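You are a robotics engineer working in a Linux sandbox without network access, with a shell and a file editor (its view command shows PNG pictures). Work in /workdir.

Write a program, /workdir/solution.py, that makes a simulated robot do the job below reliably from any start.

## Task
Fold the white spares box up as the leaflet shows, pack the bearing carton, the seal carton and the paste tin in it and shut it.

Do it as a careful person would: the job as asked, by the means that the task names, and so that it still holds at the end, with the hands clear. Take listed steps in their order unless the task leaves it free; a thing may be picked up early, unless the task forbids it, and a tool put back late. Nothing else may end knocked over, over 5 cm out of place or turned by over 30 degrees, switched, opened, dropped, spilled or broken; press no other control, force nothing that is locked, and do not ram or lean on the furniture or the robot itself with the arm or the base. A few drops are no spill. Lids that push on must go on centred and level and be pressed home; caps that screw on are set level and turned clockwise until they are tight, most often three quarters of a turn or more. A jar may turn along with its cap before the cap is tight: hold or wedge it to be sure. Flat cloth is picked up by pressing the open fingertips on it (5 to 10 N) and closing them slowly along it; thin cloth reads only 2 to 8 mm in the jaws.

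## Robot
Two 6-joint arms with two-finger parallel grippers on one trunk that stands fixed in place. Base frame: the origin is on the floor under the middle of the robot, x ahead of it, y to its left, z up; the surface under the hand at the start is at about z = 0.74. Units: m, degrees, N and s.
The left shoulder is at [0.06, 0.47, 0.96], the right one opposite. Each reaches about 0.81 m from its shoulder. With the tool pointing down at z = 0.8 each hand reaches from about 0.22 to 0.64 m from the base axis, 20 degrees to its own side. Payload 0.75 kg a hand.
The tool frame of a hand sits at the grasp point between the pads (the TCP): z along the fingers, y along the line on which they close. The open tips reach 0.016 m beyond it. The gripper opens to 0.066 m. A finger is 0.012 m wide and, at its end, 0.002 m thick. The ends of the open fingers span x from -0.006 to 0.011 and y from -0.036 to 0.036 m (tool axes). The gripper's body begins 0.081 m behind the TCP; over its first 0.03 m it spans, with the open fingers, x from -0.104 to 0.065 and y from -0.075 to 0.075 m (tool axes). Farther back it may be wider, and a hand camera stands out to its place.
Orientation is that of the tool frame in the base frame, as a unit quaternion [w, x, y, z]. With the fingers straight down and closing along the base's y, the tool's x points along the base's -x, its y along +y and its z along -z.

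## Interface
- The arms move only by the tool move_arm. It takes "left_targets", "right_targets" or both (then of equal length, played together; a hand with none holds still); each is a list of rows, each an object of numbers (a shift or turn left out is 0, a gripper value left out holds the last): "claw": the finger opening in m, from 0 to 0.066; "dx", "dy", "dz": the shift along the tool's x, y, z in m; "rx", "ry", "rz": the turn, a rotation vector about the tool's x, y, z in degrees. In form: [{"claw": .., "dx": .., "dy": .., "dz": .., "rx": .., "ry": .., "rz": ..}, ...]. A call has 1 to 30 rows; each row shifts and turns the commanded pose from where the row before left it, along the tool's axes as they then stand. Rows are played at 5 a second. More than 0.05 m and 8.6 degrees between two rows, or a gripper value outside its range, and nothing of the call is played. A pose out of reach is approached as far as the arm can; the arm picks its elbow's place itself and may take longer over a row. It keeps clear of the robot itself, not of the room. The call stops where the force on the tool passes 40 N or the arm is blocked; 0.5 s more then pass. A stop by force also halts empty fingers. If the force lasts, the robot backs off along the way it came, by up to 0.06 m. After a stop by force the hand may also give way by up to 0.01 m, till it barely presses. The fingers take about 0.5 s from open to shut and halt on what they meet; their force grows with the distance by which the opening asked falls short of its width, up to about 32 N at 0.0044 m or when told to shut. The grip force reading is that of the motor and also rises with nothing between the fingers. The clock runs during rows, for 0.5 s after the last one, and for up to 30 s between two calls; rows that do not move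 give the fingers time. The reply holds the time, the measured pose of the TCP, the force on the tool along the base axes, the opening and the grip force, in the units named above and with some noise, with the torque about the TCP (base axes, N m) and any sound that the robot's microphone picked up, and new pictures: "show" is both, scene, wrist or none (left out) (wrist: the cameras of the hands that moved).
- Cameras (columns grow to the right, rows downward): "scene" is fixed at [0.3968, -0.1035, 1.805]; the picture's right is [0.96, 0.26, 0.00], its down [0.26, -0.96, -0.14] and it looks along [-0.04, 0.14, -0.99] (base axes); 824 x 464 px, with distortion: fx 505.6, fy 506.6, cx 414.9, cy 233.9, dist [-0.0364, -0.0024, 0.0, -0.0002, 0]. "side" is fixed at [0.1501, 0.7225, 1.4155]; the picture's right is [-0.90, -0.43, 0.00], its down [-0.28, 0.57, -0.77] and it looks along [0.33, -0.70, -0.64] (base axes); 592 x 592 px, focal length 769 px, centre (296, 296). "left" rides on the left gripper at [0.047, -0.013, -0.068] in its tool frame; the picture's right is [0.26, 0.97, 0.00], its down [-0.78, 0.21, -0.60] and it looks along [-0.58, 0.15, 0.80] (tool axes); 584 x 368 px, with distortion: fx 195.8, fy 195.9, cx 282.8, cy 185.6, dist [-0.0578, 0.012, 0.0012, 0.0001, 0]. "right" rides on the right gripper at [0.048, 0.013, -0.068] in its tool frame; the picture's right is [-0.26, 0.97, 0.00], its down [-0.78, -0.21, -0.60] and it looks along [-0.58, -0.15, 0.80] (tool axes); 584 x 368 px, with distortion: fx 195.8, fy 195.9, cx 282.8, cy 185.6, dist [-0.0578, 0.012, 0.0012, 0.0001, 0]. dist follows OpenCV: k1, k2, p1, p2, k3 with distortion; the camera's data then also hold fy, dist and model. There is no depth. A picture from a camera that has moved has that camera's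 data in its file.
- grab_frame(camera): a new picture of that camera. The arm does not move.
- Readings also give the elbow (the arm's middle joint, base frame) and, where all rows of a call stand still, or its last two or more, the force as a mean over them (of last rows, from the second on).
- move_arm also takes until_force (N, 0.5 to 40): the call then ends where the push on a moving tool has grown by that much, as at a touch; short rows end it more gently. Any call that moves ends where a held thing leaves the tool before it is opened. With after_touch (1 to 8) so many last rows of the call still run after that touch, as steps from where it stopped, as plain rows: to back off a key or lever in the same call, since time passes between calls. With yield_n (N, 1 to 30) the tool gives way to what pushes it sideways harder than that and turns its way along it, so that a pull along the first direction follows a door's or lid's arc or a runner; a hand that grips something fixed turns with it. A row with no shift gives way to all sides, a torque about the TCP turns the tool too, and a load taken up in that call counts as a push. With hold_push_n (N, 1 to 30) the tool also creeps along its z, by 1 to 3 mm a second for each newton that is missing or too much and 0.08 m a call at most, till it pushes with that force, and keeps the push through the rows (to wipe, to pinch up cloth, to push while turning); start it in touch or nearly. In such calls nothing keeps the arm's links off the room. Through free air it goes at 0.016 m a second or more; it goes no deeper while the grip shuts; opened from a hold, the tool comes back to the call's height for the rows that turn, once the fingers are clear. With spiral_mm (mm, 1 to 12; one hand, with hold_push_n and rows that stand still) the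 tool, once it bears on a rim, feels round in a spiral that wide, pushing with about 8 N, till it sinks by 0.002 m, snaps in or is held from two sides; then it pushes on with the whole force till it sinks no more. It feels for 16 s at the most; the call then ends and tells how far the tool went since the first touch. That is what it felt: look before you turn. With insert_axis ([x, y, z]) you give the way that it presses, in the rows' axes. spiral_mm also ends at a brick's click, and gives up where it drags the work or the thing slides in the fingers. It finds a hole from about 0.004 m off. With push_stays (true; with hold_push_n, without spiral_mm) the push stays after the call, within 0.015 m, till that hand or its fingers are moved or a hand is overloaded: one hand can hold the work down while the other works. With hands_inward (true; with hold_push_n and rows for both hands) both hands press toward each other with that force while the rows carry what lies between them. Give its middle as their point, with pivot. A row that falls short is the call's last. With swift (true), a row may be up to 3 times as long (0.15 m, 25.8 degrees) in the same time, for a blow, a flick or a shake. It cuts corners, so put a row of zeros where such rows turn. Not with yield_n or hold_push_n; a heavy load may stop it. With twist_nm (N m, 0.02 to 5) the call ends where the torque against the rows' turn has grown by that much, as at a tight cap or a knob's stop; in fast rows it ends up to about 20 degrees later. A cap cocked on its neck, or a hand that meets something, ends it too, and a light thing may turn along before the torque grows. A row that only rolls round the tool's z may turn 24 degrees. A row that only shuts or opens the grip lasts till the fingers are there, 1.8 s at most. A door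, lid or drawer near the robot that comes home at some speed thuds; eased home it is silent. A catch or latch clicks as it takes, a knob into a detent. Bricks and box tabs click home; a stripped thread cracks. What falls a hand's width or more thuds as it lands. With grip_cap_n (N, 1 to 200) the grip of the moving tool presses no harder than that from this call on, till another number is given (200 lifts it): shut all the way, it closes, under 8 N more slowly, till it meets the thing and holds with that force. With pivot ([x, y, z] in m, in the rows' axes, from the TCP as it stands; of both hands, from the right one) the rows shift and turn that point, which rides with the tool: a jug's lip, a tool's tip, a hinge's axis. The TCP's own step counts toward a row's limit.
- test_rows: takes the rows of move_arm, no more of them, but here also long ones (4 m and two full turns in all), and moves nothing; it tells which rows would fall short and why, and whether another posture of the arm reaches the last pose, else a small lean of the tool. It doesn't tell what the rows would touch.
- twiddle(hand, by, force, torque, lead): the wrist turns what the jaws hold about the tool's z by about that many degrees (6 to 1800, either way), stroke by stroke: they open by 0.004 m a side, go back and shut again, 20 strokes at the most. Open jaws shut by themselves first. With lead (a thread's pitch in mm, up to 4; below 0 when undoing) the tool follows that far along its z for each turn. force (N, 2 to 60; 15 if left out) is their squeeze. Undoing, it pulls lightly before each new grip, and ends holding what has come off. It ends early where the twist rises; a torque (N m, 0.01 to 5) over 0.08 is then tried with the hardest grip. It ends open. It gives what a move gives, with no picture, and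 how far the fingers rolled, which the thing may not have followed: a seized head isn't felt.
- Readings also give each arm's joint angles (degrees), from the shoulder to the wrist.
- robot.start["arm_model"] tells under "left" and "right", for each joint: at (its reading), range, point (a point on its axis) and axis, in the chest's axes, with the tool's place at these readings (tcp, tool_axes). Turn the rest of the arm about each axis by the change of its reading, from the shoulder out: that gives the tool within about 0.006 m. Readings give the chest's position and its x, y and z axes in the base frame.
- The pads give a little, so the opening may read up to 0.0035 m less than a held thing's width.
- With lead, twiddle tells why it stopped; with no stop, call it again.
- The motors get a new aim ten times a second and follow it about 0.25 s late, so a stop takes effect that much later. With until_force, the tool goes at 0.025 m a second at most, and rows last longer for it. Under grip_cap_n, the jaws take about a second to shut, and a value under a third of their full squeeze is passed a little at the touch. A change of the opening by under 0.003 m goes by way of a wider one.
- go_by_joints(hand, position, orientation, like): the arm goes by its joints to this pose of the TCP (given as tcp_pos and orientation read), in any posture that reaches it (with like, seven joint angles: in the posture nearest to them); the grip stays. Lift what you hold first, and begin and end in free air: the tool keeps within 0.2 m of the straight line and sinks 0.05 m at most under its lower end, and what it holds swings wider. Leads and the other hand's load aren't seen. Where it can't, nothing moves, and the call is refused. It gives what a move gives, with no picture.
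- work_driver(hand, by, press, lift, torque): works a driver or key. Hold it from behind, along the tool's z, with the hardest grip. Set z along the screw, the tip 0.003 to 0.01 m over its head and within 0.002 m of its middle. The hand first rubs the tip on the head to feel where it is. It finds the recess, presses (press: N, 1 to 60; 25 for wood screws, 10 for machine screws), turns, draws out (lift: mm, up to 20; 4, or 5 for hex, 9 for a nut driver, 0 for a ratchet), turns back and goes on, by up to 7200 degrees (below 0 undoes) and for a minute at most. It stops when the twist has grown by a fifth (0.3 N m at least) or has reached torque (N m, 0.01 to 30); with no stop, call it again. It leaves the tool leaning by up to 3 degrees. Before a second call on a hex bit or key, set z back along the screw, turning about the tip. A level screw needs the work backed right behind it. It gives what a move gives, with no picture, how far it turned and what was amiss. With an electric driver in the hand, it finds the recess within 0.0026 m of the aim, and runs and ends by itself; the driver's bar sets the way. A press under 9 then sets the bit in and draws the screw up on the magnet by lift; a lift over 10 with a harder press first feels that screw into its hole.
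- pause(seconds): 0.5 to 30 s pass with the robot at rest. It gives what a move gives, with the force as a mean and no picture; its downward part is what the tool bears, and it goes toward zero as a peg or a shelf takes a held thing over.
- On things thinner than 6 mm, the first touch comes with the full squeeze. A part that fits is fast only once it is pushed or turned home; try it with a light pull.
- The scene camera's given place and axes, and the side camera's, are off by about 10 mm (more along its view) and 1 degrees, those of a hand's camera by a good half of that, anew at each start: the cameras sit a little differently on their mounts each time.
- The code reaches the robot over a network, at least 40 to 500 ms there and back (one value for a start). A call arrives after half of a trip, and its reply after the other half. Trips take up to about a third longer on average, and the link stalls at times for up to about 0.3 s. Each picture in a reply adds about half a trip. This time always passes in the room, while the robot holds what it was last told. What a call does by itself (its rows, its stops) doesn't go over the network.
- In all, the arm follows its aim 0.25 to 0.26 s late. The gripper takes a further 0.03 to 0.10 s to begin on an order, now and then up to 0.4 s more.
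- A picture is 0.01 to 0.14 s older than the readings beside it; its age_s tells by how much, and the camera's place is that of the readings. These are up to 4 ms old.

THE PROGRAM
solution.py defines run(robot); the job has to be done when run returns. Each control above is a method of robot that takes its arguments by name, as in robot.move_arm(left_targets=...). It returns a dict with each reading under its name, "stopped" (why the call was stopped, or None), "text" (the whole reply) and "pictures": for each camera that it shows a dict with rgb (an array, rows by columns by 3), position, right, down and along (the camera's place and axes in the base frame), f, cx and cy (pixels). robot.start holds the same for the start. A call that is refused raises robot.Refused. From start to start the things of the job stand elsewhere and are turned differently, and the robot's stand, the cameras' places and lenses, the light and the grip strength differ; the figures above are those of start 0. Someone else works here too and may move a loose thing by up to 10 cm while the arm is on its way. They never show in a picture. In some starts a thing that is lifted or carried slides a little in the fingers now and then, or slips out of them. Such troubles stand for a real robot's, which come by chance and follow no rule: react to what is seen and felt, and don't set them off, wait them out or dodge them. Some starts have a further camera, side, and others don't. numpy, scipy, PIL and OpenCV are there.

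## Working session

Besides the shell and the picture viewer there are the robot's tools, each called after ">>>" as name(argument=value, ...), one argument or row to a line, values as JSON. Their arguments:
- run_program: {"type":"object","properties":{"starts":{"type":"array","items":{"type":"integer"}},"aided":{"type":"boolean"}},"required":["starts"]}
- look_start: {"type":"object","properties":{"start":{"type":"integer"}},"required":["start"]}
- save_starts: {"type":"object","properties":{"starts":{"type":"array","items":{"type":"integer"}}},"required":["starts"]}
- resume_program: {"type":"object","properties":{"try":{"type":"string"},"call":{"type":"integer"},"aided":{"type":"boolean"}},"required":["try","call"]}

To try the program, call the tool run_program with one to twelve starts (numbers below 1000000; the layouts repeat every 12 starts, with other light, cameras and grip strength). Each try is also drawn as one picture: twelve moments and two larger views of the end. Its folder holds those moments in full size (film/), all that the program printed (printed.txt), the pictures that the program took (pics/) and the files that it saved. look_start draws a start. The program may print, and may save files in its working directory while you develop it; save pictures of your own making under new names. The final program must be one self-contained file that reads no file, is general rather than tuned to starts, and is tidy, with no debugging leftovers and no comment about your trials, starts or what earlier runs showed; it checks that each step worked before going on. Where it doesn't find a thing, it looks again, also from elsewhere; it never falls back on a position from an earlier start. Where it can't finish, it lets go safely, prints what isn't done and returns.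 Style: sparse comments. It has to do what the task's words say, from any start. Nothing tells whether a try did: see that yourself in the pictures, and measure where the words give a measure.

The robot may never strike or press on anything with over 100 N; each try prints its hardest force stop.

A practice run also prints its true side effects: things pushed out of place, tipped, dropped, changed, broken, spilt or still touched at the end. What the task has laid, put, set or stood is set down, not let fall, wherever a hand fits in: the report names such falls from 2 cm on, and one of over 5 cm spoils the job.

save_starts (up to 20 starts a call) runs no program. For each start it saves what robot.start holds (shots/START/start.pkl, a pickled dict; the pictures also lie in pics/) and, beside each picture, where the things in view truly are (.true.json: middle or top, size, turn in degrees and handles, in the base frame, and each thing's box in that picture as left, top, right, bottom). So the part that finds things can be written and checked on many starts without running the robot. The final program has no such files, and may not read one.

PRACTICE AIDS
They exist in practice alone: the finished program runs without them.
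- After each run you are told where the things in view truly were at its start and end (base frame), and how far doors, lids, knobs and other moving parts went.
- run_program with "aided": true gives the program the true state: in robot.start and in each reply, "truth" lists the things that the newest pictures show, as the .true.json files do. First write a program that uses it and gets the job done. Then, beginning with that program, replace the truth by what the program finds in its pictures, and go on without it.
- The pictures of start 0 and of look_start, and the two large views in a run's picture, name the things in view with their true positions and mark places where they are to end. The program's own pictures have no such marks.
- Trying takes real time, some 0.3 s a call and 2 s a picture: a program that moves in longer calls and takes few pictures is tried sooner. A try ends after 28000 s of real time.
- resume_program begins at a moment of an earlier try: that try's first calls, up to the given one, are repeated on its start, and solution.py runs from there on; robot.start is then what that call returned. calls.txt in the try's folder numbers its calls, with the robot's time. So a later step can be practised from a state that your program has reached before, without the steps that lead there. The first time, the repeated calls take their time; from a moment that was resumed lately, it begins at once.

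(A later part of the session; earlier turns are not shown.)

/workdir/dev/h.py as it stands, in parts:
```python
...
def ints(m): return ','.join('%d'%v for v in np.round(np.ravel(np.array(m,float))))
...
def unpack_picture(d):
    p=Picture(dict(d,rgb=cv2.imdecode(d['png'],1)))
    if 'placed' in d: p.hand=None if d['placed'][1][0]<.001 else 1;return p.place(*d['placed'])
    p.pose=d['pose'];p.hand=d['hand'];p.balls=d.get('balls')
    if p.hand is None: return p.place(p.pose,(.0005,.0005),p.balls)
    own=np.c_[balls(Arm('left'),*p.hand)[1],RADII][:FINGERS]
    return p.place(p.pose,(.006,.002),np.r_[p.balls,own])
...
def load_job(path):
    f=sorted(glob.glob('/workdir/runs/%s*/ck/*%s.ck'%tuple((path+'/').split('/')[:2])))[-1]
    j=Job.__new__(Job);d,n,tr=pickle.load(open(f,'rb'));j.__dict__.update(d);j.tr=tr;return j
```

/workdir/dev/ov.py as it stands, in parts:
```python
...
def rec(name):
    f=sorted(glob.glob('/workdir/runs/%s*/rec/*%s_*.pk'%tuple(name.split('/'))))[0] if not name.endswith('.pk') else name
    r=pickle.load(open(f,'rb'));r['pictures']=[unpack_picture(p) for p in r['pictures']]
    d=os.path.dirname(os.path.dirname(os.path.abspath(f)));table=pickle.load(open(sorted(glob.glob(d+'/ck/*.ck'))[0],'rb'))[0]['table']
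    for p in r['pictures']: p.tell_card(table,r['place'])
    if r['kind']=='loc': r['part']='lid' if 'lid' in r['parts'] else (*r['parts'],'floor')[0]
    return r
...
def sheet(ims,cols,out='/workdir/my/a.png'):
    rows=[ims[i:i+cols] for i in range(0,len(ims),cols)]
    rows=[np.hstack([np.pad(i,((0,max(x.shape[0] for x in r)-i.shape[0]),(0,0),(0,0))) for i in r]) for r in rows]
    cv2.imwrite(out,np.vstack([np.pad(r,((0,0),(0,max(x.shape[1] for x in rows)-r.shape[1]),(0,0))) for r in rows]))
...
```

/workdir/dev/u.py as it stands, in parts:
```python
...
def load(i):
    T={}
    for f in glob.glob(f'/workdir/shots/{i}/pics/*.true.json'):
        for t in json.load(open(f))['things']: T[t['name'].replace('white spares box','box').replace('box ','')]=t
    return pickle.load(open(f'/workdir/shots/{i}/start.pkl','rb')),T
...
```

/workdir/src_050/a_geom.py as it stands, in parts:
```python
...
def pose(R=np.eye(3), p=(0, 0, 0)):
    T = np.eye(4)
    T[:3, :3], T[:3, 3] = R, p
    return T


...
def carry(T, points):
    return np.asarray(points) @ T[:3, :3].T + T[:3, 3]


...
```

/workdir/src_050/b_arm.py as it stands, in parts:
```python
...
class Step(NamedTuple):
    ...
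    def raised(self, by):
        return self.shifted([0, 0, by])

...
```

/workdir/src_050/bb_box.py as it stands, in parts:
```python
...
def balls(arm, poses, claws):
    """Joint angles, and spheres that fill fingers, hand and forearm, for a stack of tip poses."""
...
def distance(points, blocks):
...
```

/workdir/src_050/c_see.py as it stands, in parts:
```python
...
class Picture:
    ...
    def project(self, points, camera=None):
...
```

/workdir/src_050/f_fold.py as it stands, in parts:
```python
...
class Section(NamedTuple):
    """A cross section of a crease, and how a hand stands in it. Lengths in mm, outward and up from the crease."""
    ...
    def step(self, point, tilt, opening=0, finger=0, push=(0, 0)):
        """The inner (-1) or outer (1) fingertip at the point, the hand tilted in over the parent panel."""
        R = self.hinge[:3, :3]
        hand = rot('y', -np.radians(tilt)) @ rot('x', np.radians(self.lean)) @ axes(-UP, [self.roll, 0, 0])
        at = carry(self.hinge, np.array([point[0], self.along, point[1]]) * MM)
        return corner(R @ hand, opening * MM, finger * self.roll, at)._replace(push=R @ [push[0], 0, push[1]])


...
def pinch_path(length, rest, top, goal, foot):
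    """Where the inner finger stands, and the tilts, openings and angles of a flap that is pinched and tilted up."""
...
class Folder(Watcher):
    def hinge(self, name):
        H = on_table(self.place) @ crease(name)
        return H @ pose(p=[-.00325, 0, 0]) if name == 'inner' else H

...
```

```bash
cd /workdir; cat dev/a; dev/a -r 050 | cut -c1-260
```

```text
#!/bin/bash
# anomalies
/workdir/dev/l "$@" | grep -E '^==|!|TROUBLE|RESCUED|TILT|\[[0-9]+\]|FAILED|CRASH|UTC' | grep -v 'heard: click' | sed -E 's/: [^=!]*\| (=>|!)/ \1/; s/ +/ /g; s/\(ck ([0-9]+)\)/#\1/g; s/the box is not where it was/MOVED/' | cut -c1-${W:-200}
== /workdir/runs/050_start60
 [501] stopped in row 2 (left hand): the held thing left the tool
 [502] stopped (left hand): the held thing left the tool
 [754] stopped in row 2 (right hand): the held thing left the tool
811 lid R 0,0,1 0,5,22,-30,-90 => 411,6,3 B34 L47 0.73/112 !!TRUE 0,0,1 B43 L36 #859 => 411,8,2 0.73/0 !!TRUE 0,1,0 L36 => 411,7,2 0.70/16 !!TRUE 0,1,0 L36 #875 
901 paste tin 0.88 411,-25,0 err -1,0,0; => 411,7,2 0.70/268 !!TRUE 0,0,0 L36 #907 
929 seal carton 0.78 377,24,183 err -1,-1,0; => 411,10,2 0.69/273 !!TRUE 0,4,0 L36 #935 
957 bearing carton 0.74 449,34,183 err 0,-1,0; => 411,11,2 0.69/273 !!TRUE 0,4,0 L36 #963 
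963 lid R -1 0,0,1 => 405,9,2 B82 L98 0.52/16 !!TRUE 1,-6,0 B90 L93 => 405,20,3 0.58/28 !!TRUE 0,5,0 B90 L93 #1023 
== /workdir/runs/050_start61
116 side- L -60,10,1 0 0,-60,22,60,45 => 472,-55,-3 Sn78 0.77/85 !!TRUE 0,0,0 Efn-20 Ebn-20 #144 
144 slide R 0,0,-1 405,-35,3 => 404,-35,3 0.75/73 !!TRUE 0,0,0 Efn-20 Ebn-20 #159 
159 side+ L 60,-20,1 8 33,55,42 => 401,-37,4 Sf16 0.74/92 !!TRUE 0,0,1 Efn-20 Ebn-20 #181 
181 side+ R -60,20,1 0 0,60,8,30,-90 => 398,-38,1 0.67/87 !!TRUE 0,0,0 Efn-20 Ebn-20 #213 
366 back ear- R 0,0,1 169 40,110,8,-30,-90 => 394,-36,1 Ebn92 0.84/24 !!TRUE 0,0,1 Sn88 #392 
 [629] stopped in row 4 (right hand): the force on the tool passed its limit at 40 N (the readings are from after the stop)
630 TROUBLE a lid wing is not up (an arm was stopped in row 4 (right hand): the force on the tool passed its limit at 40 N) 0.00 ; => 468,-18,10 Wn94 0.72/59 #639 
 [687] stopped in row 2 (right hand): the held thing left the tool
886 lid R -1 0,0,1 => 410,6,2 B94 L89 0.78/14 !!TRUE 1,-6,1 #939 
== /workdir/runs/050_start62
 [464] stopped in row 19 (left hand): the held thing left the tool
 [465] stopped (left hand): the held thing left the tool
471 top R 86 => 434,-19,9 F46 T36 0.84/83 !!TRUE 1,0,0 F51 I90 #494 
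494 slide L 0,0,-1 405,-25,3 => 403,-25,3 0.84/87 !!TRUE 0,0,0 I89 #512 
 [736] stopped in row 3 (right hand): the force on the tool passed its limit at 40 N (the readings are from after the stop)
737 TROUBLE a lid wing is not up (an arm was stopped in row 3 (right hand): the force on the tool passed its limit at 40 N) 0.00 ; => 472,-18,9 Wn91 0.78/57 #745 
 [834] stopped in row 2 (right hand): the held thing left the tool
890 lid R 0,0,-1 0,5,22,-30,-90 => 411,1,2 B35 L43 0.81/133 !!TRUE 0,-1,1 L35 #936 => 411,3,2 0.79/8 !!TRUE 0,1,1 L35 #942 
1024 lid R -1 0,0,1 => 411,8,2 0.80/21 !!TRUE 1,3,0 #1077 
== /workdir/runs/050_start63
 [148] stopped in row 2 (right hand): the held thing left the tool
160 side- L -60,10,1 0 0,-60,22,60,-45 => 455,-70,-18 Sn81 0.79/79 !!TRUE 0,0,0 Efn-29 Ebn-29 #188 
204 side+ R -60,10,1 8 33,55,42 => 397,-37,3 0.80/98 !!TRUE 0,0,0 Ebn-28 #226 
226 side+ R -60,10,-1 13 47,52,73 => 384,-39,3 0.80/79 !!TRUE 0,0,0 Ebn-27 #247 
247 side+ R -60,10,1 0 0,60,22,-30,45 => 381,-39,1 0.70/78 !!TRUE 0,0,0 Efn-27 Ebn-27 #278 
 [475] stopped in row 9 (left hand): the force on the tool passed its limit at 40 N (the readings are from after the stop)
476 TROUBLE the inner wall is flat (an arm was stopped in row 9 (left hand): the force on the tool passed its limit at 40 N) 0.00 ; => 379,-53,2 0.81/87 #485 
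 [496] stopped in row 2 (left hand): the held thing left the tool
 [566] stopped in row 1 (left hand): the held thing left the tool
 [629] stopped in row 2 (right hand): the held thing left the tool
 [779] stopped in row 4 (right hand): the force on the tool passed its limit at 40 N (the readings are from after the stop)
780 TROUBLE a lid wing is not up (an arm was stopped in row 4 (right hand): the force on the tool passed its limit at 40 N) 0.00 ; => 469,-11,12 Wn93 0.68/53 #788 
 [837] stopped in row 1 (right hand): the held thing left the tool
894 lid R 0,0,1 0,5,22,-30,90 => 407,3,2 B35 L44 0.71/116 !!TRUE 0,-1,1 B41 L36 #945 => 407,5,2 0.69/15 !!TRUE 0,2,0 L36 #951 
== /workdir/runs/050_start64
394 back ear- R 0,0,1 169 40,110,8,-30,-90 => 375,-22,4 Sn81 0.81/25 !!TRUE 0,0,0 Sn90 #422 
422 inner L 12,0,1 8 33,56,42 => 376,-27,4 I4 0.80/94 !!TRUE 0,0,0 Sn90 #442 
442 slide R -60,0,-1 405,-35,3 => 406,-37,3 0.81/101 !!TRUE 0,0,0 Sn90 #460 
 [476] stopped in row 1 (left hand): the held thing left the tool
 [677] stopped in row 2 (right hand): the force on the tool passed its limit at 40 N (the readings are from after the stop)
678 TROUBLE a lid wing is not up (an arm was stopped in row 2 (right hand): the force on the tool passed its limit at 40 N) 0.00 ; => 468,-15,11 Wn93 0.68/49 #686 
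 [733] stopped in row 1 (right hand): the held thing left the tool
769 lid R 0,0,1 0,5,22,-30,-90 => 412,-3,2 B46 L32 0.74/122 !!TRUE 0,-1,0 L35 #817 => 412,-2,2 0.76/12 #823 
909 lid R -1 0,0,1 => 410,-3,2 0.75/15 !!TRUE 1,-6,0 #960 
== /workdir/runs/050_start65
114 side- R 0,0,-1 0 40,60,35,-60,-45 => 413,0,24 Sn78 0.74/88 !!TRUE 0,0,1 Efn-23 Ebn-23 #142 
142 slide L 0,0,-1 405,-35,3 => 404,-36,3 0.74/77 !!TRUE 0,0,0 Efn-23 Ebn-23 #159 
159 side+ R -60,10,1 8 33,55,42 => 397,-38,3 Sf3 0.72/118 !!TRUE 0,0,0 Ebn-22 #181 
181 side+ R -60,10,1 8 33,55,45 => 386,-40,3 Sf14 0.70/107 !!TRUE 1,0,0 Ebn-22 #205 
205 side+ R -60,10,1 0 -40,60,8,-90,45 => 383,-41,0 0.64/97 !!TRUE 0,0,0 Efn-21 Ebn-21 #236 
 [481] stopped in row 4 (left hand): the held thing left the tool
 [485] stopped in row 3 (left hand): the held thing left the tool
 [487] stopped (left hand): the held thing left the tool
836 lid R 0,0,1 0,5,22,-30,90 => 412,10,2 L41 0.80/159 !!TRUE 1,-1,1 L37 #882 => 412,11,1 0.81/17 #888 
971 lid R -1 0,0,1 => 405,10,2 B94 L88 0.61/14 !!TRUE 1,-6,0 L93 #1024 
== /workdir/runs/050_start66
170 side- R 30,0,-1 0 0,60,46,-60,-90 => 384,-48,15 Sn79 0.66/88 !!TRUE 0,0,0 Efn-24 Ebn-24 #198 
198 side- L -30,10,-1 0 40,-60,22,60,90 => 384,-49,15 Sn79 0.66/90 !!TRUE 0,0,0 Efn-24 Ebn-24 #226 
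226 side- L -30,10,-1 0 40,-60,22,60,90 => 384,-49,15 Sn94 Efn-39 0.69/104 !!TRUE 0,0,0 Ebn-43 #258 
 [595] stopped in row 12 (right hand): the held thing left the tool
 [736] stopped in row 2 (right hand): the force on the tool passed its limit at 40 N (the readings are from after the stop)
737 TROUBLE a lid wing is not up (an arm was stopped in row 2 (right hand): the force on the tool passed its limit at 40 N) 0.00 ; => 439,-21,10 Wn97 0.61/77 #745 
1018 lid R -1 0,0,1 => 417,-3,3 B93 L89 0.55/18 !!TRUE 2,-7,0 L94 #1071 
== /workdir/runs/050_start67
 [788] stopped in row 2 (right hand): the held thing left the tool
843 lid R 0,0,1 0,5,22,-30,-90 => 417,11,2 L43 0.81/108 !!TRUE 2,0,0 L37 #891 => 417,12,1 0.81/16 #897 
986 lid R -1 0,0,1 => 412,13,1 B92 L89 0.77/18 !!TRUE 2,-4,0 L95 #1038 
== /workdir/runs/050_start68
 [183] stopped in row 3 (right hand): the force on the tool passed its limit at 40 N (the readings are from after the stop)
184 TROUBLE no side is up (an arm was stopped in row 3 (right hand): the force on the tool passed its limit at 40 N) 0.00 ; => 400,-278,-35 Sn12 0.85/103 #194 
 [700] stopped in row 2 (left hand): the held thing left the tool
 [702] stopped (left hand): the held thing left the tool
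1066 lid R 0,0,1 -20,5,22,-30,90 => 422,-93,-10 B57 L11 0.58/111 !!TRUE 1,4,-1 B39 L34 #1112 => 422,-92,-10 0.60/0 !!TRUE 1,5,-1 B39 L34 => 422,-92,-10 Wf99 0.62/0 !!TRUE 1,5,-1 B39 L34 => 422,-91,-10
1134 slide R 0,0,-1 420,-125,-11: !!PEEK True 0,-5,1 o2 e-1,1,-1 F12 | => 417,-130,-11 0.73/103 !!TRUE -1,-1,-1 B39 L34 Wf94 K65 #1153 
1175 paste tin 0.91 411,-166,0 err 0,-4,0; => 418,-130,-11 0.72/278 !!TRUE 0,-1,-1 B39 L34 Wf94 K65 #1182 
1207 seal carton 0.81 390,-108,350 err 2,-3,0; => 418,-130,-11 0.70/268 !!TRUE 0,-1,0 B39 L34 Wf94 K65 #1214 
1240 bearing carton 0.83 459,-115,170 err 2,-2,0; => 418,-131,-11 0.72/255 !!TRUE 0,-2,-1 B38 L34 Wf94 K65 #1247 
1247 lid R -1 0,0,1 => 416,-128,-10 B94 L88 0.64/14 !!TRUE 0,-7,0 L94 Wf94 #1299 
== /workdir/runs/050_start69
 [521] stopped in row 2 (right hand): the held thing left the tool
 [723] stopped in row 2 (right hand): the held thing left the tool
780 lid R 0,0,1 0,5,22,-30,-90 => 415,6,2 B44 0.76/136 !!TRUE 0,0,0 L38 #828 => 415,6,2 0.77/21 #834 
918 lid R -1 0,0,1 => 410,5,2 B92 0.66/15 !!TRUE 1,-6,0 L94 #970 
== /workdir/runs/050_start70
162 side+ R -60,0,1 0 -40,60,22,-30,0 => 401,-37,3 Sf93 0.77/81 !!TRUE 0,0,0 Eff-43 #192 
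421 back ear- R 0,0,1 169 40,110,8,-30,-90 => 377,-27,3 Sn82 Ebn91 0.80/31 !!TRUE 0,0,0 Sn90 #448 
448 inner L 0,0,1 8 33,56,42 => 377,-29,2 T3 I6 0.79/90 !!TRUE 0,0,0 Sn90 #470 
503 top R 68 => 419,-13,6 Sn86 F51 T39 I72 0.85/44 !!TRUE 2,0,0 I103 #526 
 [788] stopped in row 2 (right hand): the force on the tool passed its limit at 40 N (the readings are from after the stop)
789 TROUBLE a lid wing is not up (an arm was stopped in row 2 (right hand): the force on the tool passed its limit at 40 N) 0.00 ; => 442,-23,11 Wn99 0.74/88 #797 
1031 lid R -1 0,0,1 => 407,4,1 B92 L89 0.62/19 !!TRUE 2,-7,0 L93 #1084 
== /workdir/runs/050_start71
 [188] right hand out of reach, approached as far as the arm can: row 7 (row 7: the arm would meet the robot's body; short by 0.005 m and 0.0 degrees)
316 side- L -60,20,1 -12 0,-60,8,60,-45 => 373,-162,-30 Sn80 0.64/108 !!TRUE 0,-1,0 Efn-27 #345 
505 TROUBLE an ear is not in (no arm can get at the back ear-) 0.00 ; => 377,-164,-28 0.72/28 #511 
 [651] stopped in row 4 (left hand): the held thing left the tool
 [881] stopped in row 3 (right hand): the force on the tool passed its limit at 40 N (the readings are from after the stop)
882 TROUBLE a lid wing is not up (an arm was stopped in row 3 (right hand): the force on the tool passed its limit at 40 N) 0.00 ; => 472,-132,-8 Wn95 0.73/94 #890 
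 [936] stopped in row 2 (right hand): the held thing left the tool
993 lid R 0,0,-1 -20,5,35,0,-90 => 426,-102,-9 B36 L44 0.79/147 !!TRUE 1,-1,0 B42 L36 #1039 => 426,-103,-9 0.78/15 !!TRUE 1,-1,0 L36 #1045 
 [1063] right hand out of reach, approached as far as the arm can: row 1 (row 1: the arm can't take that pose from this posture; short by 0.0 m and 3.0 degrees)
1067 paste tin 0.86 421,-140,0 err 0,-3,0; => 426,-103,-9 0.79/290 !!TRUE 1,-1,0 L36 #1074 
1100 seal carton 0.85 391,-84,171 err 0,-3,0; => 425,-103,-9 0.79/285 !!TRUE 1,-1,0 L36 #1107 
1134 bearing carton 0.85 467,-94,171 err 1,-2,0; => 425,-104,-9 0.80/285 !!TRUE 1,-1,0 L36 #1141 
1141 lid R -1 0,0,1 => 424,-100,-9 B92 0.63/13 !!TRUE 0,-5,0 L94 #1193 
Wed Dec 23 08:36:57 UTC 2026
```

View /workdir/runs/050_start64/film.png

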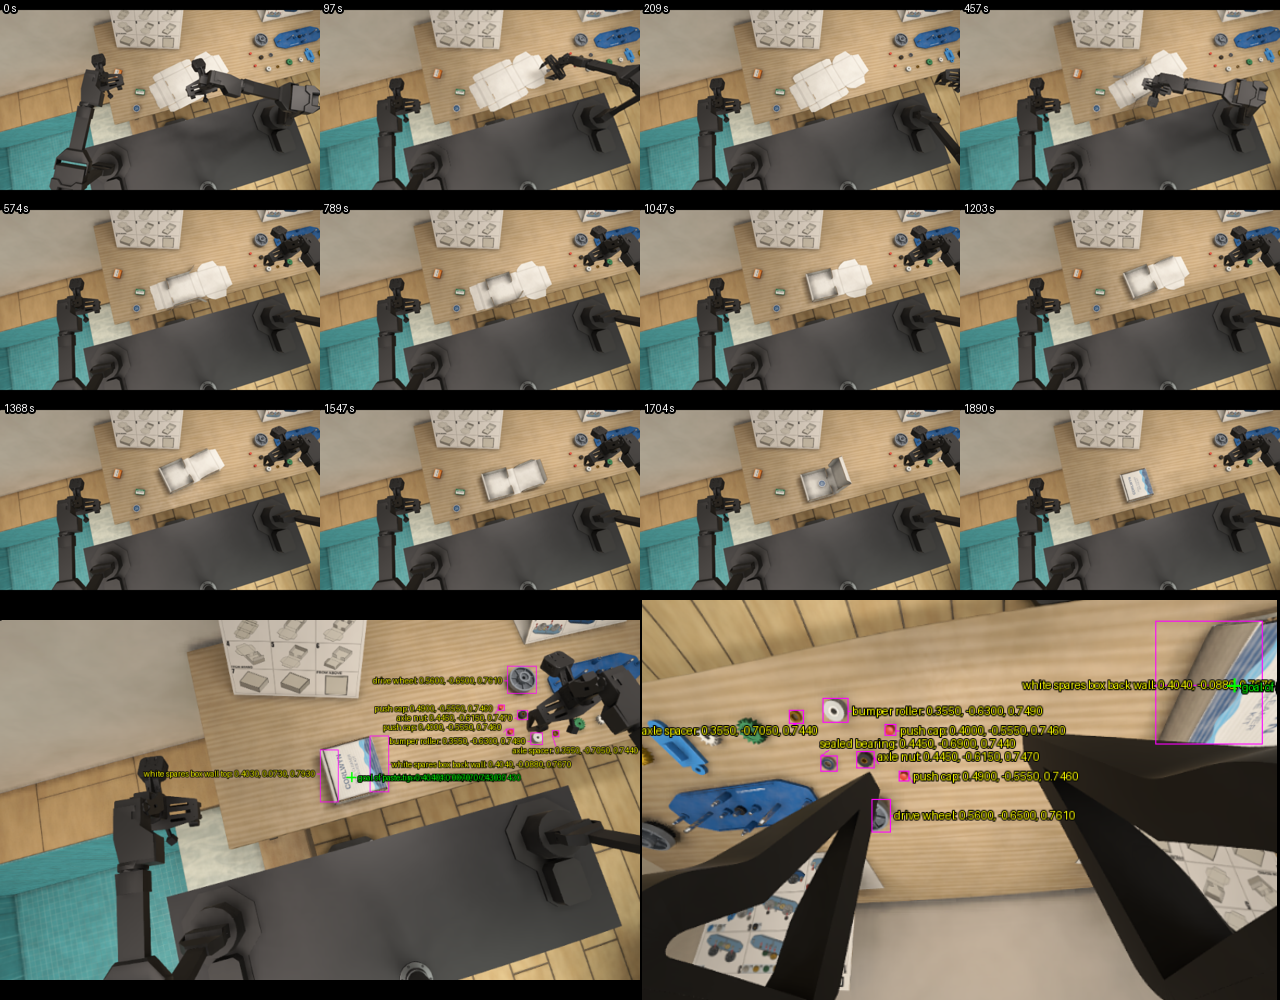

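```bash
cd /workdir; cat > dev/hist.py <<'EOF'
from h import *
for d in sorted(glob.glob('/workdir/runs/%s*'%sys.argv[1])):
    last=None;s=''
    for f in sorted(glob.glob(d+'/ck/*.ck')):
        t=pickle.load(open(f,'rb'))[2].get(sys.argv[2])
        if not t: continue
        v='%.0f'%t['now'] if 'now' in t else ints(np.array(t['centre'])*1e3)
        if v!=last and abs(float(v.split(',')[0]))>20: s+=' %s:%s'%(f[-7:-3].lstrip('0'),v)
        last=v
    print(d[-2:],s)
EOF
dev/py dev/hist.py 050 'wall top'; dev/py dev/hist.py 050 'leaflet' | awk 'NF>2'; for s in 61 62 63 64 66 70 71; do grep -B1 'passed its limit at 40 N (the' runs/050_start$s/log.txt | grep -v '^--' | cut -c1-230 | sed 's/: the force on.*//'; done
```

```text
60  529:89 1023:88
61  457:90 939:89
62  558:85 801:84
63  596:88 1089:87
64  506:82
65  514:82
66  522:88 865:87 1071:86
67  533:91 576:90
68  722:90 1299:89
69  489:88 828:87 970:86
70  526:34 570:87 674:86 1084:85
71  690:88 706:87 1074:86
68  62:504,-549,873 905:507,-551,873
616 wing- R -10,0,-1 44 26,9,172: 67 o56 e1,1,0 F20 | 79 o51 e0,1,0 F26 | 83 o51 e1,1,0 F26 | 86 o52 e2,1,0 F27 | 91 o50 e4,2,0 F28 | 165 o14 e3,3,2 F34 | 
   [629] stopped in row 4 (right hand)
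723 wing- R -10,0,1 42 26,9,172: 64 o56 e-2,0,0 F29 | 77 o50 e1,1,-1 F25 | 82 o49 e1,1,-1 F28 | 86 o49 e1,1,-1 F29 | 95 o45 e4,2,-2 F23 | 160 o14 e2,3,2 F35 | 
   [736] stopped in row 3 (right hand)
465 inner L 12,0,1 8 33,56,42: 1 o56 e0,3,0 F26 | 11 o55 e0,2,0 F26 | 20 o55 e0,0,0 F27 | 29 o54 e1,-3,-1 F29 | 
   [475] stopped in row 9 (left hand)
766 wing- R 15,0,1 42 26,9,172: 65 o56 e1,0,0 F20 | 81 o48 e3,0,-1 F23 | 86 o47 e3,0,-1 F27 | 91 o47 e2,0,-2 F28 | 93 o48 e4,1,-1 F30 | 164 o14 e4,1,1 F35 | 
   [779] stopped in row 4 (right hand)
664 wing- R -10,0,-1 44 26,9,172: 68 o55 e-1,1,0 F27 | 78 o51 e0,1,0 F27 | 83 o51 e1,1,-1 F27 | 86 o52 e3,2,0 F24 | 90 o51 e3,2,0 F23 | 165 o13 e3,3,1 F33 | 
   [677] stopped in row 2 (right hand)
723 wing- R -10,0,-1 44 26,9,172: 89 o51 e0,0,0 F26 | 89 o50 e0,0,0 F26 | 89 o50 e1,0,0 F27 | 90 o50 e2,0,0 F29 | 94 o50 e3,1,0 F26 | 167 o12 e3,1,2 F33 | 
   [736] stopped in row 2 (right hand)
775 wing- R -10,0,1 44 26,9,172: 88 o51 e2,0,0 F20 | 88 o51 e2,0,0 F23 | 88 o50 e2,0,0 F27 | 91 o50 e2,0,0 F28 | 98 o47 e5,1,-1 F24 | 168 o12 e3,1,2 F33 | 
   [788] stopped in row 2 (right hand)
868 wing- R -10,0,1 44 26,9,172: 74 o52 e-3,-2,0 F22 | 80 o51 e-1,-1,0 F27 | 85 o51 e0,-1,0 F27 | 89 o51 e2,0,-1 F27 | 96 o48 e4,1,-1 F24 | 165 o14 e1,1,1 F33 | 
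   [881] stopped in row 3 (right hand)
```

```bash
cd /workdir; for s in 62 64 65 70; do grep -A4 -E '^[0-9]+ front L' runs/050_start$s/log.txt | grep -vE 'wing|##|^--' | sed -E 's/ b-?[0-9]+,-?[0-9]+,-?[0-9]+//g; s/(Sn|Sf|Efn|Eff|Ebn|Ebf)[0-9]+ //g' | cut -c1-330; done
```

```text
451 front L -35,0,1 15,-30,46,30,0 -70,35,0,-90: F8 T12 I46 o0 e6,2,6 F5 | F83 T-0 I21 o0 e4,-5,11 F15 | F90 T14 I46 o44 e1,-1,2 F13 | 
   [464] stopped in row 19 (left hand): the held thing left the tool

   [465] stopped (left hand): the held thing left the tool
F88 I126 o35 e-5,3,-11 F9 |  o35 e-5,-4,-11 F5 | 
512 front L -35,0,1 15,-30,46,30,0 -70,35,0,-90: F50 T12 I78 o0 e2,-3,5 F5 | F85 o0 e-1,-2,0 F12 | F80 o44 e0,2,-4 F11 | F90 T27 I130 o30 e-6,-1,-9 F14 | T55 I123 o10 e-6,-2,-9 F7 | 
530 top R 77: F90 T60 I119 o0 e-1,-1,-1 F10 |  o0 e0,1,2 F16 |  o0 e0,1,1 F15 | T69 I111 o0 e0,0,0 F20 | 
   [541] heard: click, click
T80 I100 o0 e0,-1,-1 F26 |  o0 e0,-1,-1 F24 |  o0 e0,-1,-1 F26 | T86 I95 o0 e0,-1,-2 F31 | => 404,-25,2 T88 I91 0.83/17 (ck 558) 
460 front L -35,0,1 15,-30,46,30,0 -70,40,0,-90: F11 T12 I45 o0 e5,1,6 F5 | F82 T0 I22 o0 e3,-2,11 F15 | F91 T15 I49 o45 e-2,-1,1 F16 | T91 I71 o30 e-5,-1,-5 F10 | T73 I99 o15 e-5,-8,-3 F6 | 
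   [476] stopped in row 1 (left hand): the held thing left the tool

480 top R 74: F90 T74 I107 o0 e-2,0,-1 F15 |  o0 e-1,-1,1 F8 | 
   [489] heard: click, click
465 front L -35,0,1 15,-30,46,30,0 -70,35,0,-90: F7 T12 I46 o0 e4,2,5 F6 | F70 T0 I21 o0 e0,-1,1 F12 | F90 T14 I45 o44 e-2,-2,2 F16 | T96 I64 o31 e-5,-6,1 F13 | T76 I94 o16 e-5,-12,3 F10 | 
   [481] stopped in row 4 (left hand): the held thing left the tool

   [482] heard: click, click

487 front L -35,0,1 15,-30,46,30,0 -70,35,0,-90: F12 T12 I45 o0 e6,0,7 F4 | F82 T0 I22 o0 e9,-5,18 F17 | F90 T14 I48 o44 e-1,-3,2 F14 | T24 I112 o31 e0,-12,19 F19 | T37 I117 o20 e0,-14,16 F16 | 
503 top R 68: F90 T61 I119 o0 e-1,0,-2 F15 |  o0 e-3,-1,-4 F4 |  o0 e-4,-1,-6 F17 | => 419,-13,6 F51 T39 I72 0.85/44   !!TRUE 2,0,0 I103 (ck 526) 
526 front L -35,0,1 15,-20,35,30,-135 -70,35,0,-90: T34 I69 o0 e2,-2,4 F4 | F82 o0 e0,-1,0 F10 | F78 o44 e0,2,-5 F10 | F89 T51 I114 o30 e-4,3,-11 F14 | T56 I122 o10 e-5,-4,-10 F3 | 
543 top R 75: F90 T59 I120 o0 e0,-1,0 F6 |  o0 e1,2,2 F7 | T63 I116 o0 e1,1,2 F12 | 
   [553] heard: click, click
T80 I100 o0 e1,1,0 F18 |  o0 e1,-1,-1 F23 | T84 I95 o0 e1,-1,-1 F24 | T87 I92 o0 e0,-1,-1 F23 | => 414,-16,4 T88 I91 0.84/15 (ck 570) 
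```

```bash
cd /workdir; F='s/ b-?[0-9]+,-?[0-9]+,-?[0-9]+//g; s/(Sn|Sf|Efn|Eff|Ebn|Ebf)[0-9]+ //g'; grep -A1 '\[489\]' runs/050_start64/log.txt | sed -E "$F" | cut -c1-300;  grep -A9 '\[482\]' runs/050_start65/log.txt | sed -E "$F" | cut -c1-300 | grep -v '^$'; grep '^471 top' runs/050_start62/log.txt | sed -E "$F" | cut -c1-300; for s in 60 61 63 66 67 68 69 71; do grep -E '^[0-9]+ front L' runs/050_start$s/log.txt | sed -E "$F" | sed -E 's/^[^:]*://' | cut -c1-230; done; grep -E 'carton R|tin R' runs/050_start68/log.txt | cut -c1-80; dev/py - <<'EOF'
from h import *
for f in sorted(glob.glob('/workdir/runs/050_start68/ck/*.ck'))[:3]: print(f, 'leaflet' in pickle.load(open(f,'rb'))[2])
EOF
```

```text
   [489] heard: click, click
T80 I100 o0 e-1,0,0 F18 |  o0 e-1,3,0 F20 |  o0 e-1,3,0 F19 |  o0 e-1,3,0 F21 | => 409,-35,1 T88 I91 0.79/17 (ck 506) 
   [482] heard: click, click
484 top R 78: 
   [485] stopped in row 3 (left hand): the held thing left the tool
   [487] stopped (left hand): the held thing left the tool
F90 T82 I98 o0 e-1,-2,-1 F5 |  o0 e-2,1,0 F10 |  o0 e-2,2,0 F15 |  o0 e-2,2,0 F13 |  o0 e-3,2,-1 F16 | => 414,-21,2 T88 I91 0.86/14 (ck 514) 
## fold_lid t=968 
514 wing+ R -15,-10,-1 8 33,47,43: 0 o49 e2,-1,0 F23 | 10 o49 e-1,-1,0 F24 | 21 o48 e-1,-1,1 F25 | 29 o44 e-1,-1,0 F19 | 36 o41 e0,-1,0 F20 | => 408,-20,1 Wf15 0.85/70 (ck 536) 
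536 wing+ R 10,-10,-1 23 47,42,94: 14 o61 e4,1,0 F27 | 32 o58 e0,0,0 F24 | 50 o55 e-1,0,1 F24 | 70 o50 e0,0,2 F22 | 85 o44 e2,0,3 F24 | => 404,-22,1 Wf31 0.85/73 (ck 557) 
471 top R 86: F87 T13 I126 o0 e-2,-1,-1 F18 |  o0 e3,-1,0 F18 |  o0 e2,-5,-8 F9 | => 434,-19,9 F46 T36 0.84/83   !!TRUE 1,0,0 F51 I90 (ck 494) 
 F7 T12 I46 o0 e5,2,5 F6 | F81 T-0 I22 o0 e5,-5,12 F15 | F90 T14 I48 o45 e-1,-3,2 F14 | T23 I133 o30 e-3,-5,1 F12 | T55 I123 o9 e-7,-6,-7 F12 | 
 F8 T12 I47 o0 e5,1,5 F5 | F84 T-0 I22 o0 e4,-6,14 F9 | F90 T14 I47 o44 e-2,-1,2 F14 | T84 I81 o30 e-5,-1,-5 F15 | T69 I109 o10 e-5,-7,-4 F10 | 
 F12 T12 I44 o0 e5,0,5 F5 | F84 T0 I22 o0 e5,-5,12 F14 | F90 T15 I50 o45 e-1,-2,1 F13 | T95 I65 o30 e-4,-2,-4 F12 | T76 I93 o17 e-5,-8,-2 F6 | 
 F12 T12 I44 o0 e6,0,8 F5 | F74 T-0 I21 o0 e2,-1,0 F11 | F90 T14 I48 o45 e0,-4,2 F13 | T18 I137 o31 e-4,-5,0 F12 | T42 I128 o15 e-8,-8,-7 F6 | 
 F9 T16 I44 o0 e6,1,6 F5 | F83 T4 I20 o0 e5,-5,12 F15 | F90 T17 I44 o44 e1,-3,3 F13 | T72 I96 o30 e-3,2,-8 F15 | T70 I110 o10 e-3,-5,-9 F12 | 
 F6 T12 I51 o0 e7,5,7 F4 | F86 T1 I23 o0 e4,-3,12 F13 | F91 T20 I52 o44 e-2,-2,-1 F16 | T49 I106 o30 e-7,-5,-1 F10 | T58 I121 o9 e-6,-4,-7 F7 | 
 F9 T12 I46 o0 e5,1,5 F6 | F86 T0 I23 o0 e3,-6,12 F14 | F90 T13 I50 o44 e-2,-2,2 F12 | T17 I135 o31 e-6,-5,-3 F10 | T38 I129 o17 e-8,-7,-8 F3 | 
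 T15 I51 o0 e5,8,5 F5 | F80 T-0 I26 o0 e10,1,19 F12 | F91 T13 I56 o44 e-2,-1,0 F14 | T24 I116 o32 e-3,-8,14 F30 | T39 I119 o20 e-2,-10,12 F19 | 
65 bearing carton R 465,8,234 640,-262,564 24: 
92 seal carton R 515,-53,-6 624,-182,-6 32: 
121 paste tin R 379,-29,0 720,-326,0 32: 
985 seal carton R 624,-182,-6 288,-534,264 32: 
1014 paste tin R 723,-327,0 256,-166,210 40: 
1157 paste tin R 255,-168,0 410,-165,229 0: 
1185 seal carton R 284,-533,264 387,-105,-11 16: 
1217 bearing carton R 638,-264,204 458,-117,169 16: 
/workdir/runs/050_start68/ck/0062.ck True
/workdir/runs/050_start68/ck/0089.ck True
/workdir/runs/050_start68/ck/0118.ck True
```

```bash
cd /workdir; dev/py - <<'EOF'
from h import *
fs=sorted(glob.glob('/workdir/runs/050_start68/rec/*loc.pk'));last=None
for f in fs:
    r=pickle.load(open(f,'rb'));p=unpack_picture(r['pictures'][0])
    u,v=np.int32(p.project(np.array([.60,-.40,.80])));g=np.float32(p.rgb[v-30:v+30,u-20:u+20,1])
    if last is not None:
        d=np.abs(g-last).mean()
        if d>4: print(f[-11:-7],'%.1f'%d,end='; ')
    last=g
EOF
grep -B3 -E 'ck 905' runs/050_start68/log.txt | cut -c1-220
```

```text
0905 11.4; 1126 4.4; 1153 4.7; 821 wing- R -10,10,-1 8 33,47,43: 0 o48 e-3,1,0 F24 | 10 o48 e1,2,0 F27 | 20 o47 e2,2,0 F26 | 30 o46 e3,3,0 F31 | 13 o37 e6,4,-2 F23 | => 434,-119,-10  0.76/69 (ck 842) 
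842 wing- R -10,10,-1 22 47,43,90: 13 o62 e-5,0,1 F28 | 28 o57 e1,1,0 F26 | 45 o54 e3,2,0 F28 | 62 o51 e4,3,0 F33 | 80 o46 e4,2,2 F35 | => 442,-120,-11 Wn38 0.72/32 (ck 862) 
862 wing- R -10,0,-1 28 40,23,124: 39 o57 e-2,0,0 F24 | 53 o54 e1,1,0 F24 | 63 o52 e3,2,0 F29 | 88 o41 e5,2,-1 F28 | 108 o31 e6,2,-2 F30 | 123 o18 e5,2,-1 F33 | => 449,-121,-11 Wn64 0.69/65 (ck 884) 
884 wing- R -10,0,1 42 26,9,172: 68 o56 e-2,-1,0 F24 | 82 o50 e3,1,0 F21 | 87 o50 e3,1,-1 F25 | 91 o49 e3,1,-1 F28 | 100 o45 e5,2,-2 F26 | 165 o13 e2,2,1 F35 | => 461,-122,-11 Wn94 0.72/71 (ck 905) 
```

```bash
cd /workdir; dev/py - <<'EOF'
from h import *
j=load_job('050_start68/0884');arm=j.right
T,half=j.table.boards[0];print(T[:3,3]*1e3,np.degrees(np.arctan2(T[1,0],T[0,0])),half*1e3, j.tr['leaflet'], j.off[:3,3]*1e3)
foot,path=pinch_path(41.9,64,26,172,44)
for roll in(1,-1):
    s=Section(j.hinge('wing-'),-10,0,roll)
    st=[s.step((-foot,HALF),t,o,-1) for t,o,_ in path];st=[st[0].raised(.05),st[0].raised(.1),st[0].raised(.16)]+st
    for x in st:
        c=balls(arm,x.pose,x.claw)[1];d=distance(c,j.table.boards)-RADII;print(d.argmin()-FINGERS,'%.0f'%(d.min()*1e3),end='; ')
    print()
for n in '049_start20/0045 049_start32/0057 050_start71/0511 048_start23/0665 049_start35/0045'.split():
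    j=load_job(n);T,half=j.table.boards[0];print(n,carry(inv(j.off),T[:3,3])*1e3,np.degrees(np.arctan2(T[1,0],T[0,0])),half*1e3)
EOF
ls runs/050_start68/pics | sed -n 1,3p; grep -n '' runs/050_start68/calls.txt | sed -n 885,888p | cut -c1-150
```

```text
[ 516.1 -575.6  859.7] -41.29970022820425 [ 60. 210. 170.] {'name': 'box leaflet', 'centre': [0.504, -0.549, 0.873], 'size': [0.42, 0.193, 0.265], 'yaw': -131.0, 'tilt': 0, 'foot_top_z': [0.74, 1.005]} [-2.6 -2.7  0. ]
5 161; 5 182; 5 207; 5 140; 5 128; 5 118; 5 109; 5 99; 5 80; 
4 158; 4 180; 4 205; 4 137; 4 125; 4 116; 4 106; 4 97; 4 78; 
049_start20/0045 [ 522.9 -566.8  859.7] -40.16637567416842 [ 60. 210. 170.]
049_start32/0057 [ 521.  -570.3  859.7] -40.98814885482543 [ 60. 210. 170.]
050_start71/0511 [ 666.1 -490.3  859.7] -27.008364736184976 [ 60. 210. 170.]
048_start23/0665 [ 663.4 -493.4  859.7] -29.52828004870594 [ 60. 210. 170.]
049_start35/0045 [ 665.7 -488.2  859.7] -27.044003934159708 [ 60. 210. 170.]
000_left.json
000_left.png
000_right.json
885:885 1677.8 s move_arm
886:886 1679.0 s move_arm
887:887 1679.8 s move_arm
888:888 1679.9 s grab_frame
```

```bash
cd /workdir; dev/py - <<'EOF'
from ov import *
a,b=rec('050_start68/0884'),rec('050_start68/0905');pk=rec('050_start68/0888')
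print(b['pictures'][1].pose[:3,3]*1e3,a['pictures'][1].pose[:3,3]*1e3)
A,B=a['pictures'][0].rgb,b['pictures'][0].rgb
d=np.clip(128+2*(np.int32(B)-A),0,255).astype(np.uint8)
sheet([B[:,200:,::-1],d[:,200:,::-1],pk['pictures'][0].rgb[...,::-1],b['pictures'][1].rgb[...,::-1]],2)
EOF
```

```text
[ 347.2 -345.8  945.3] [ 335.8 -344.9  945.3]
```

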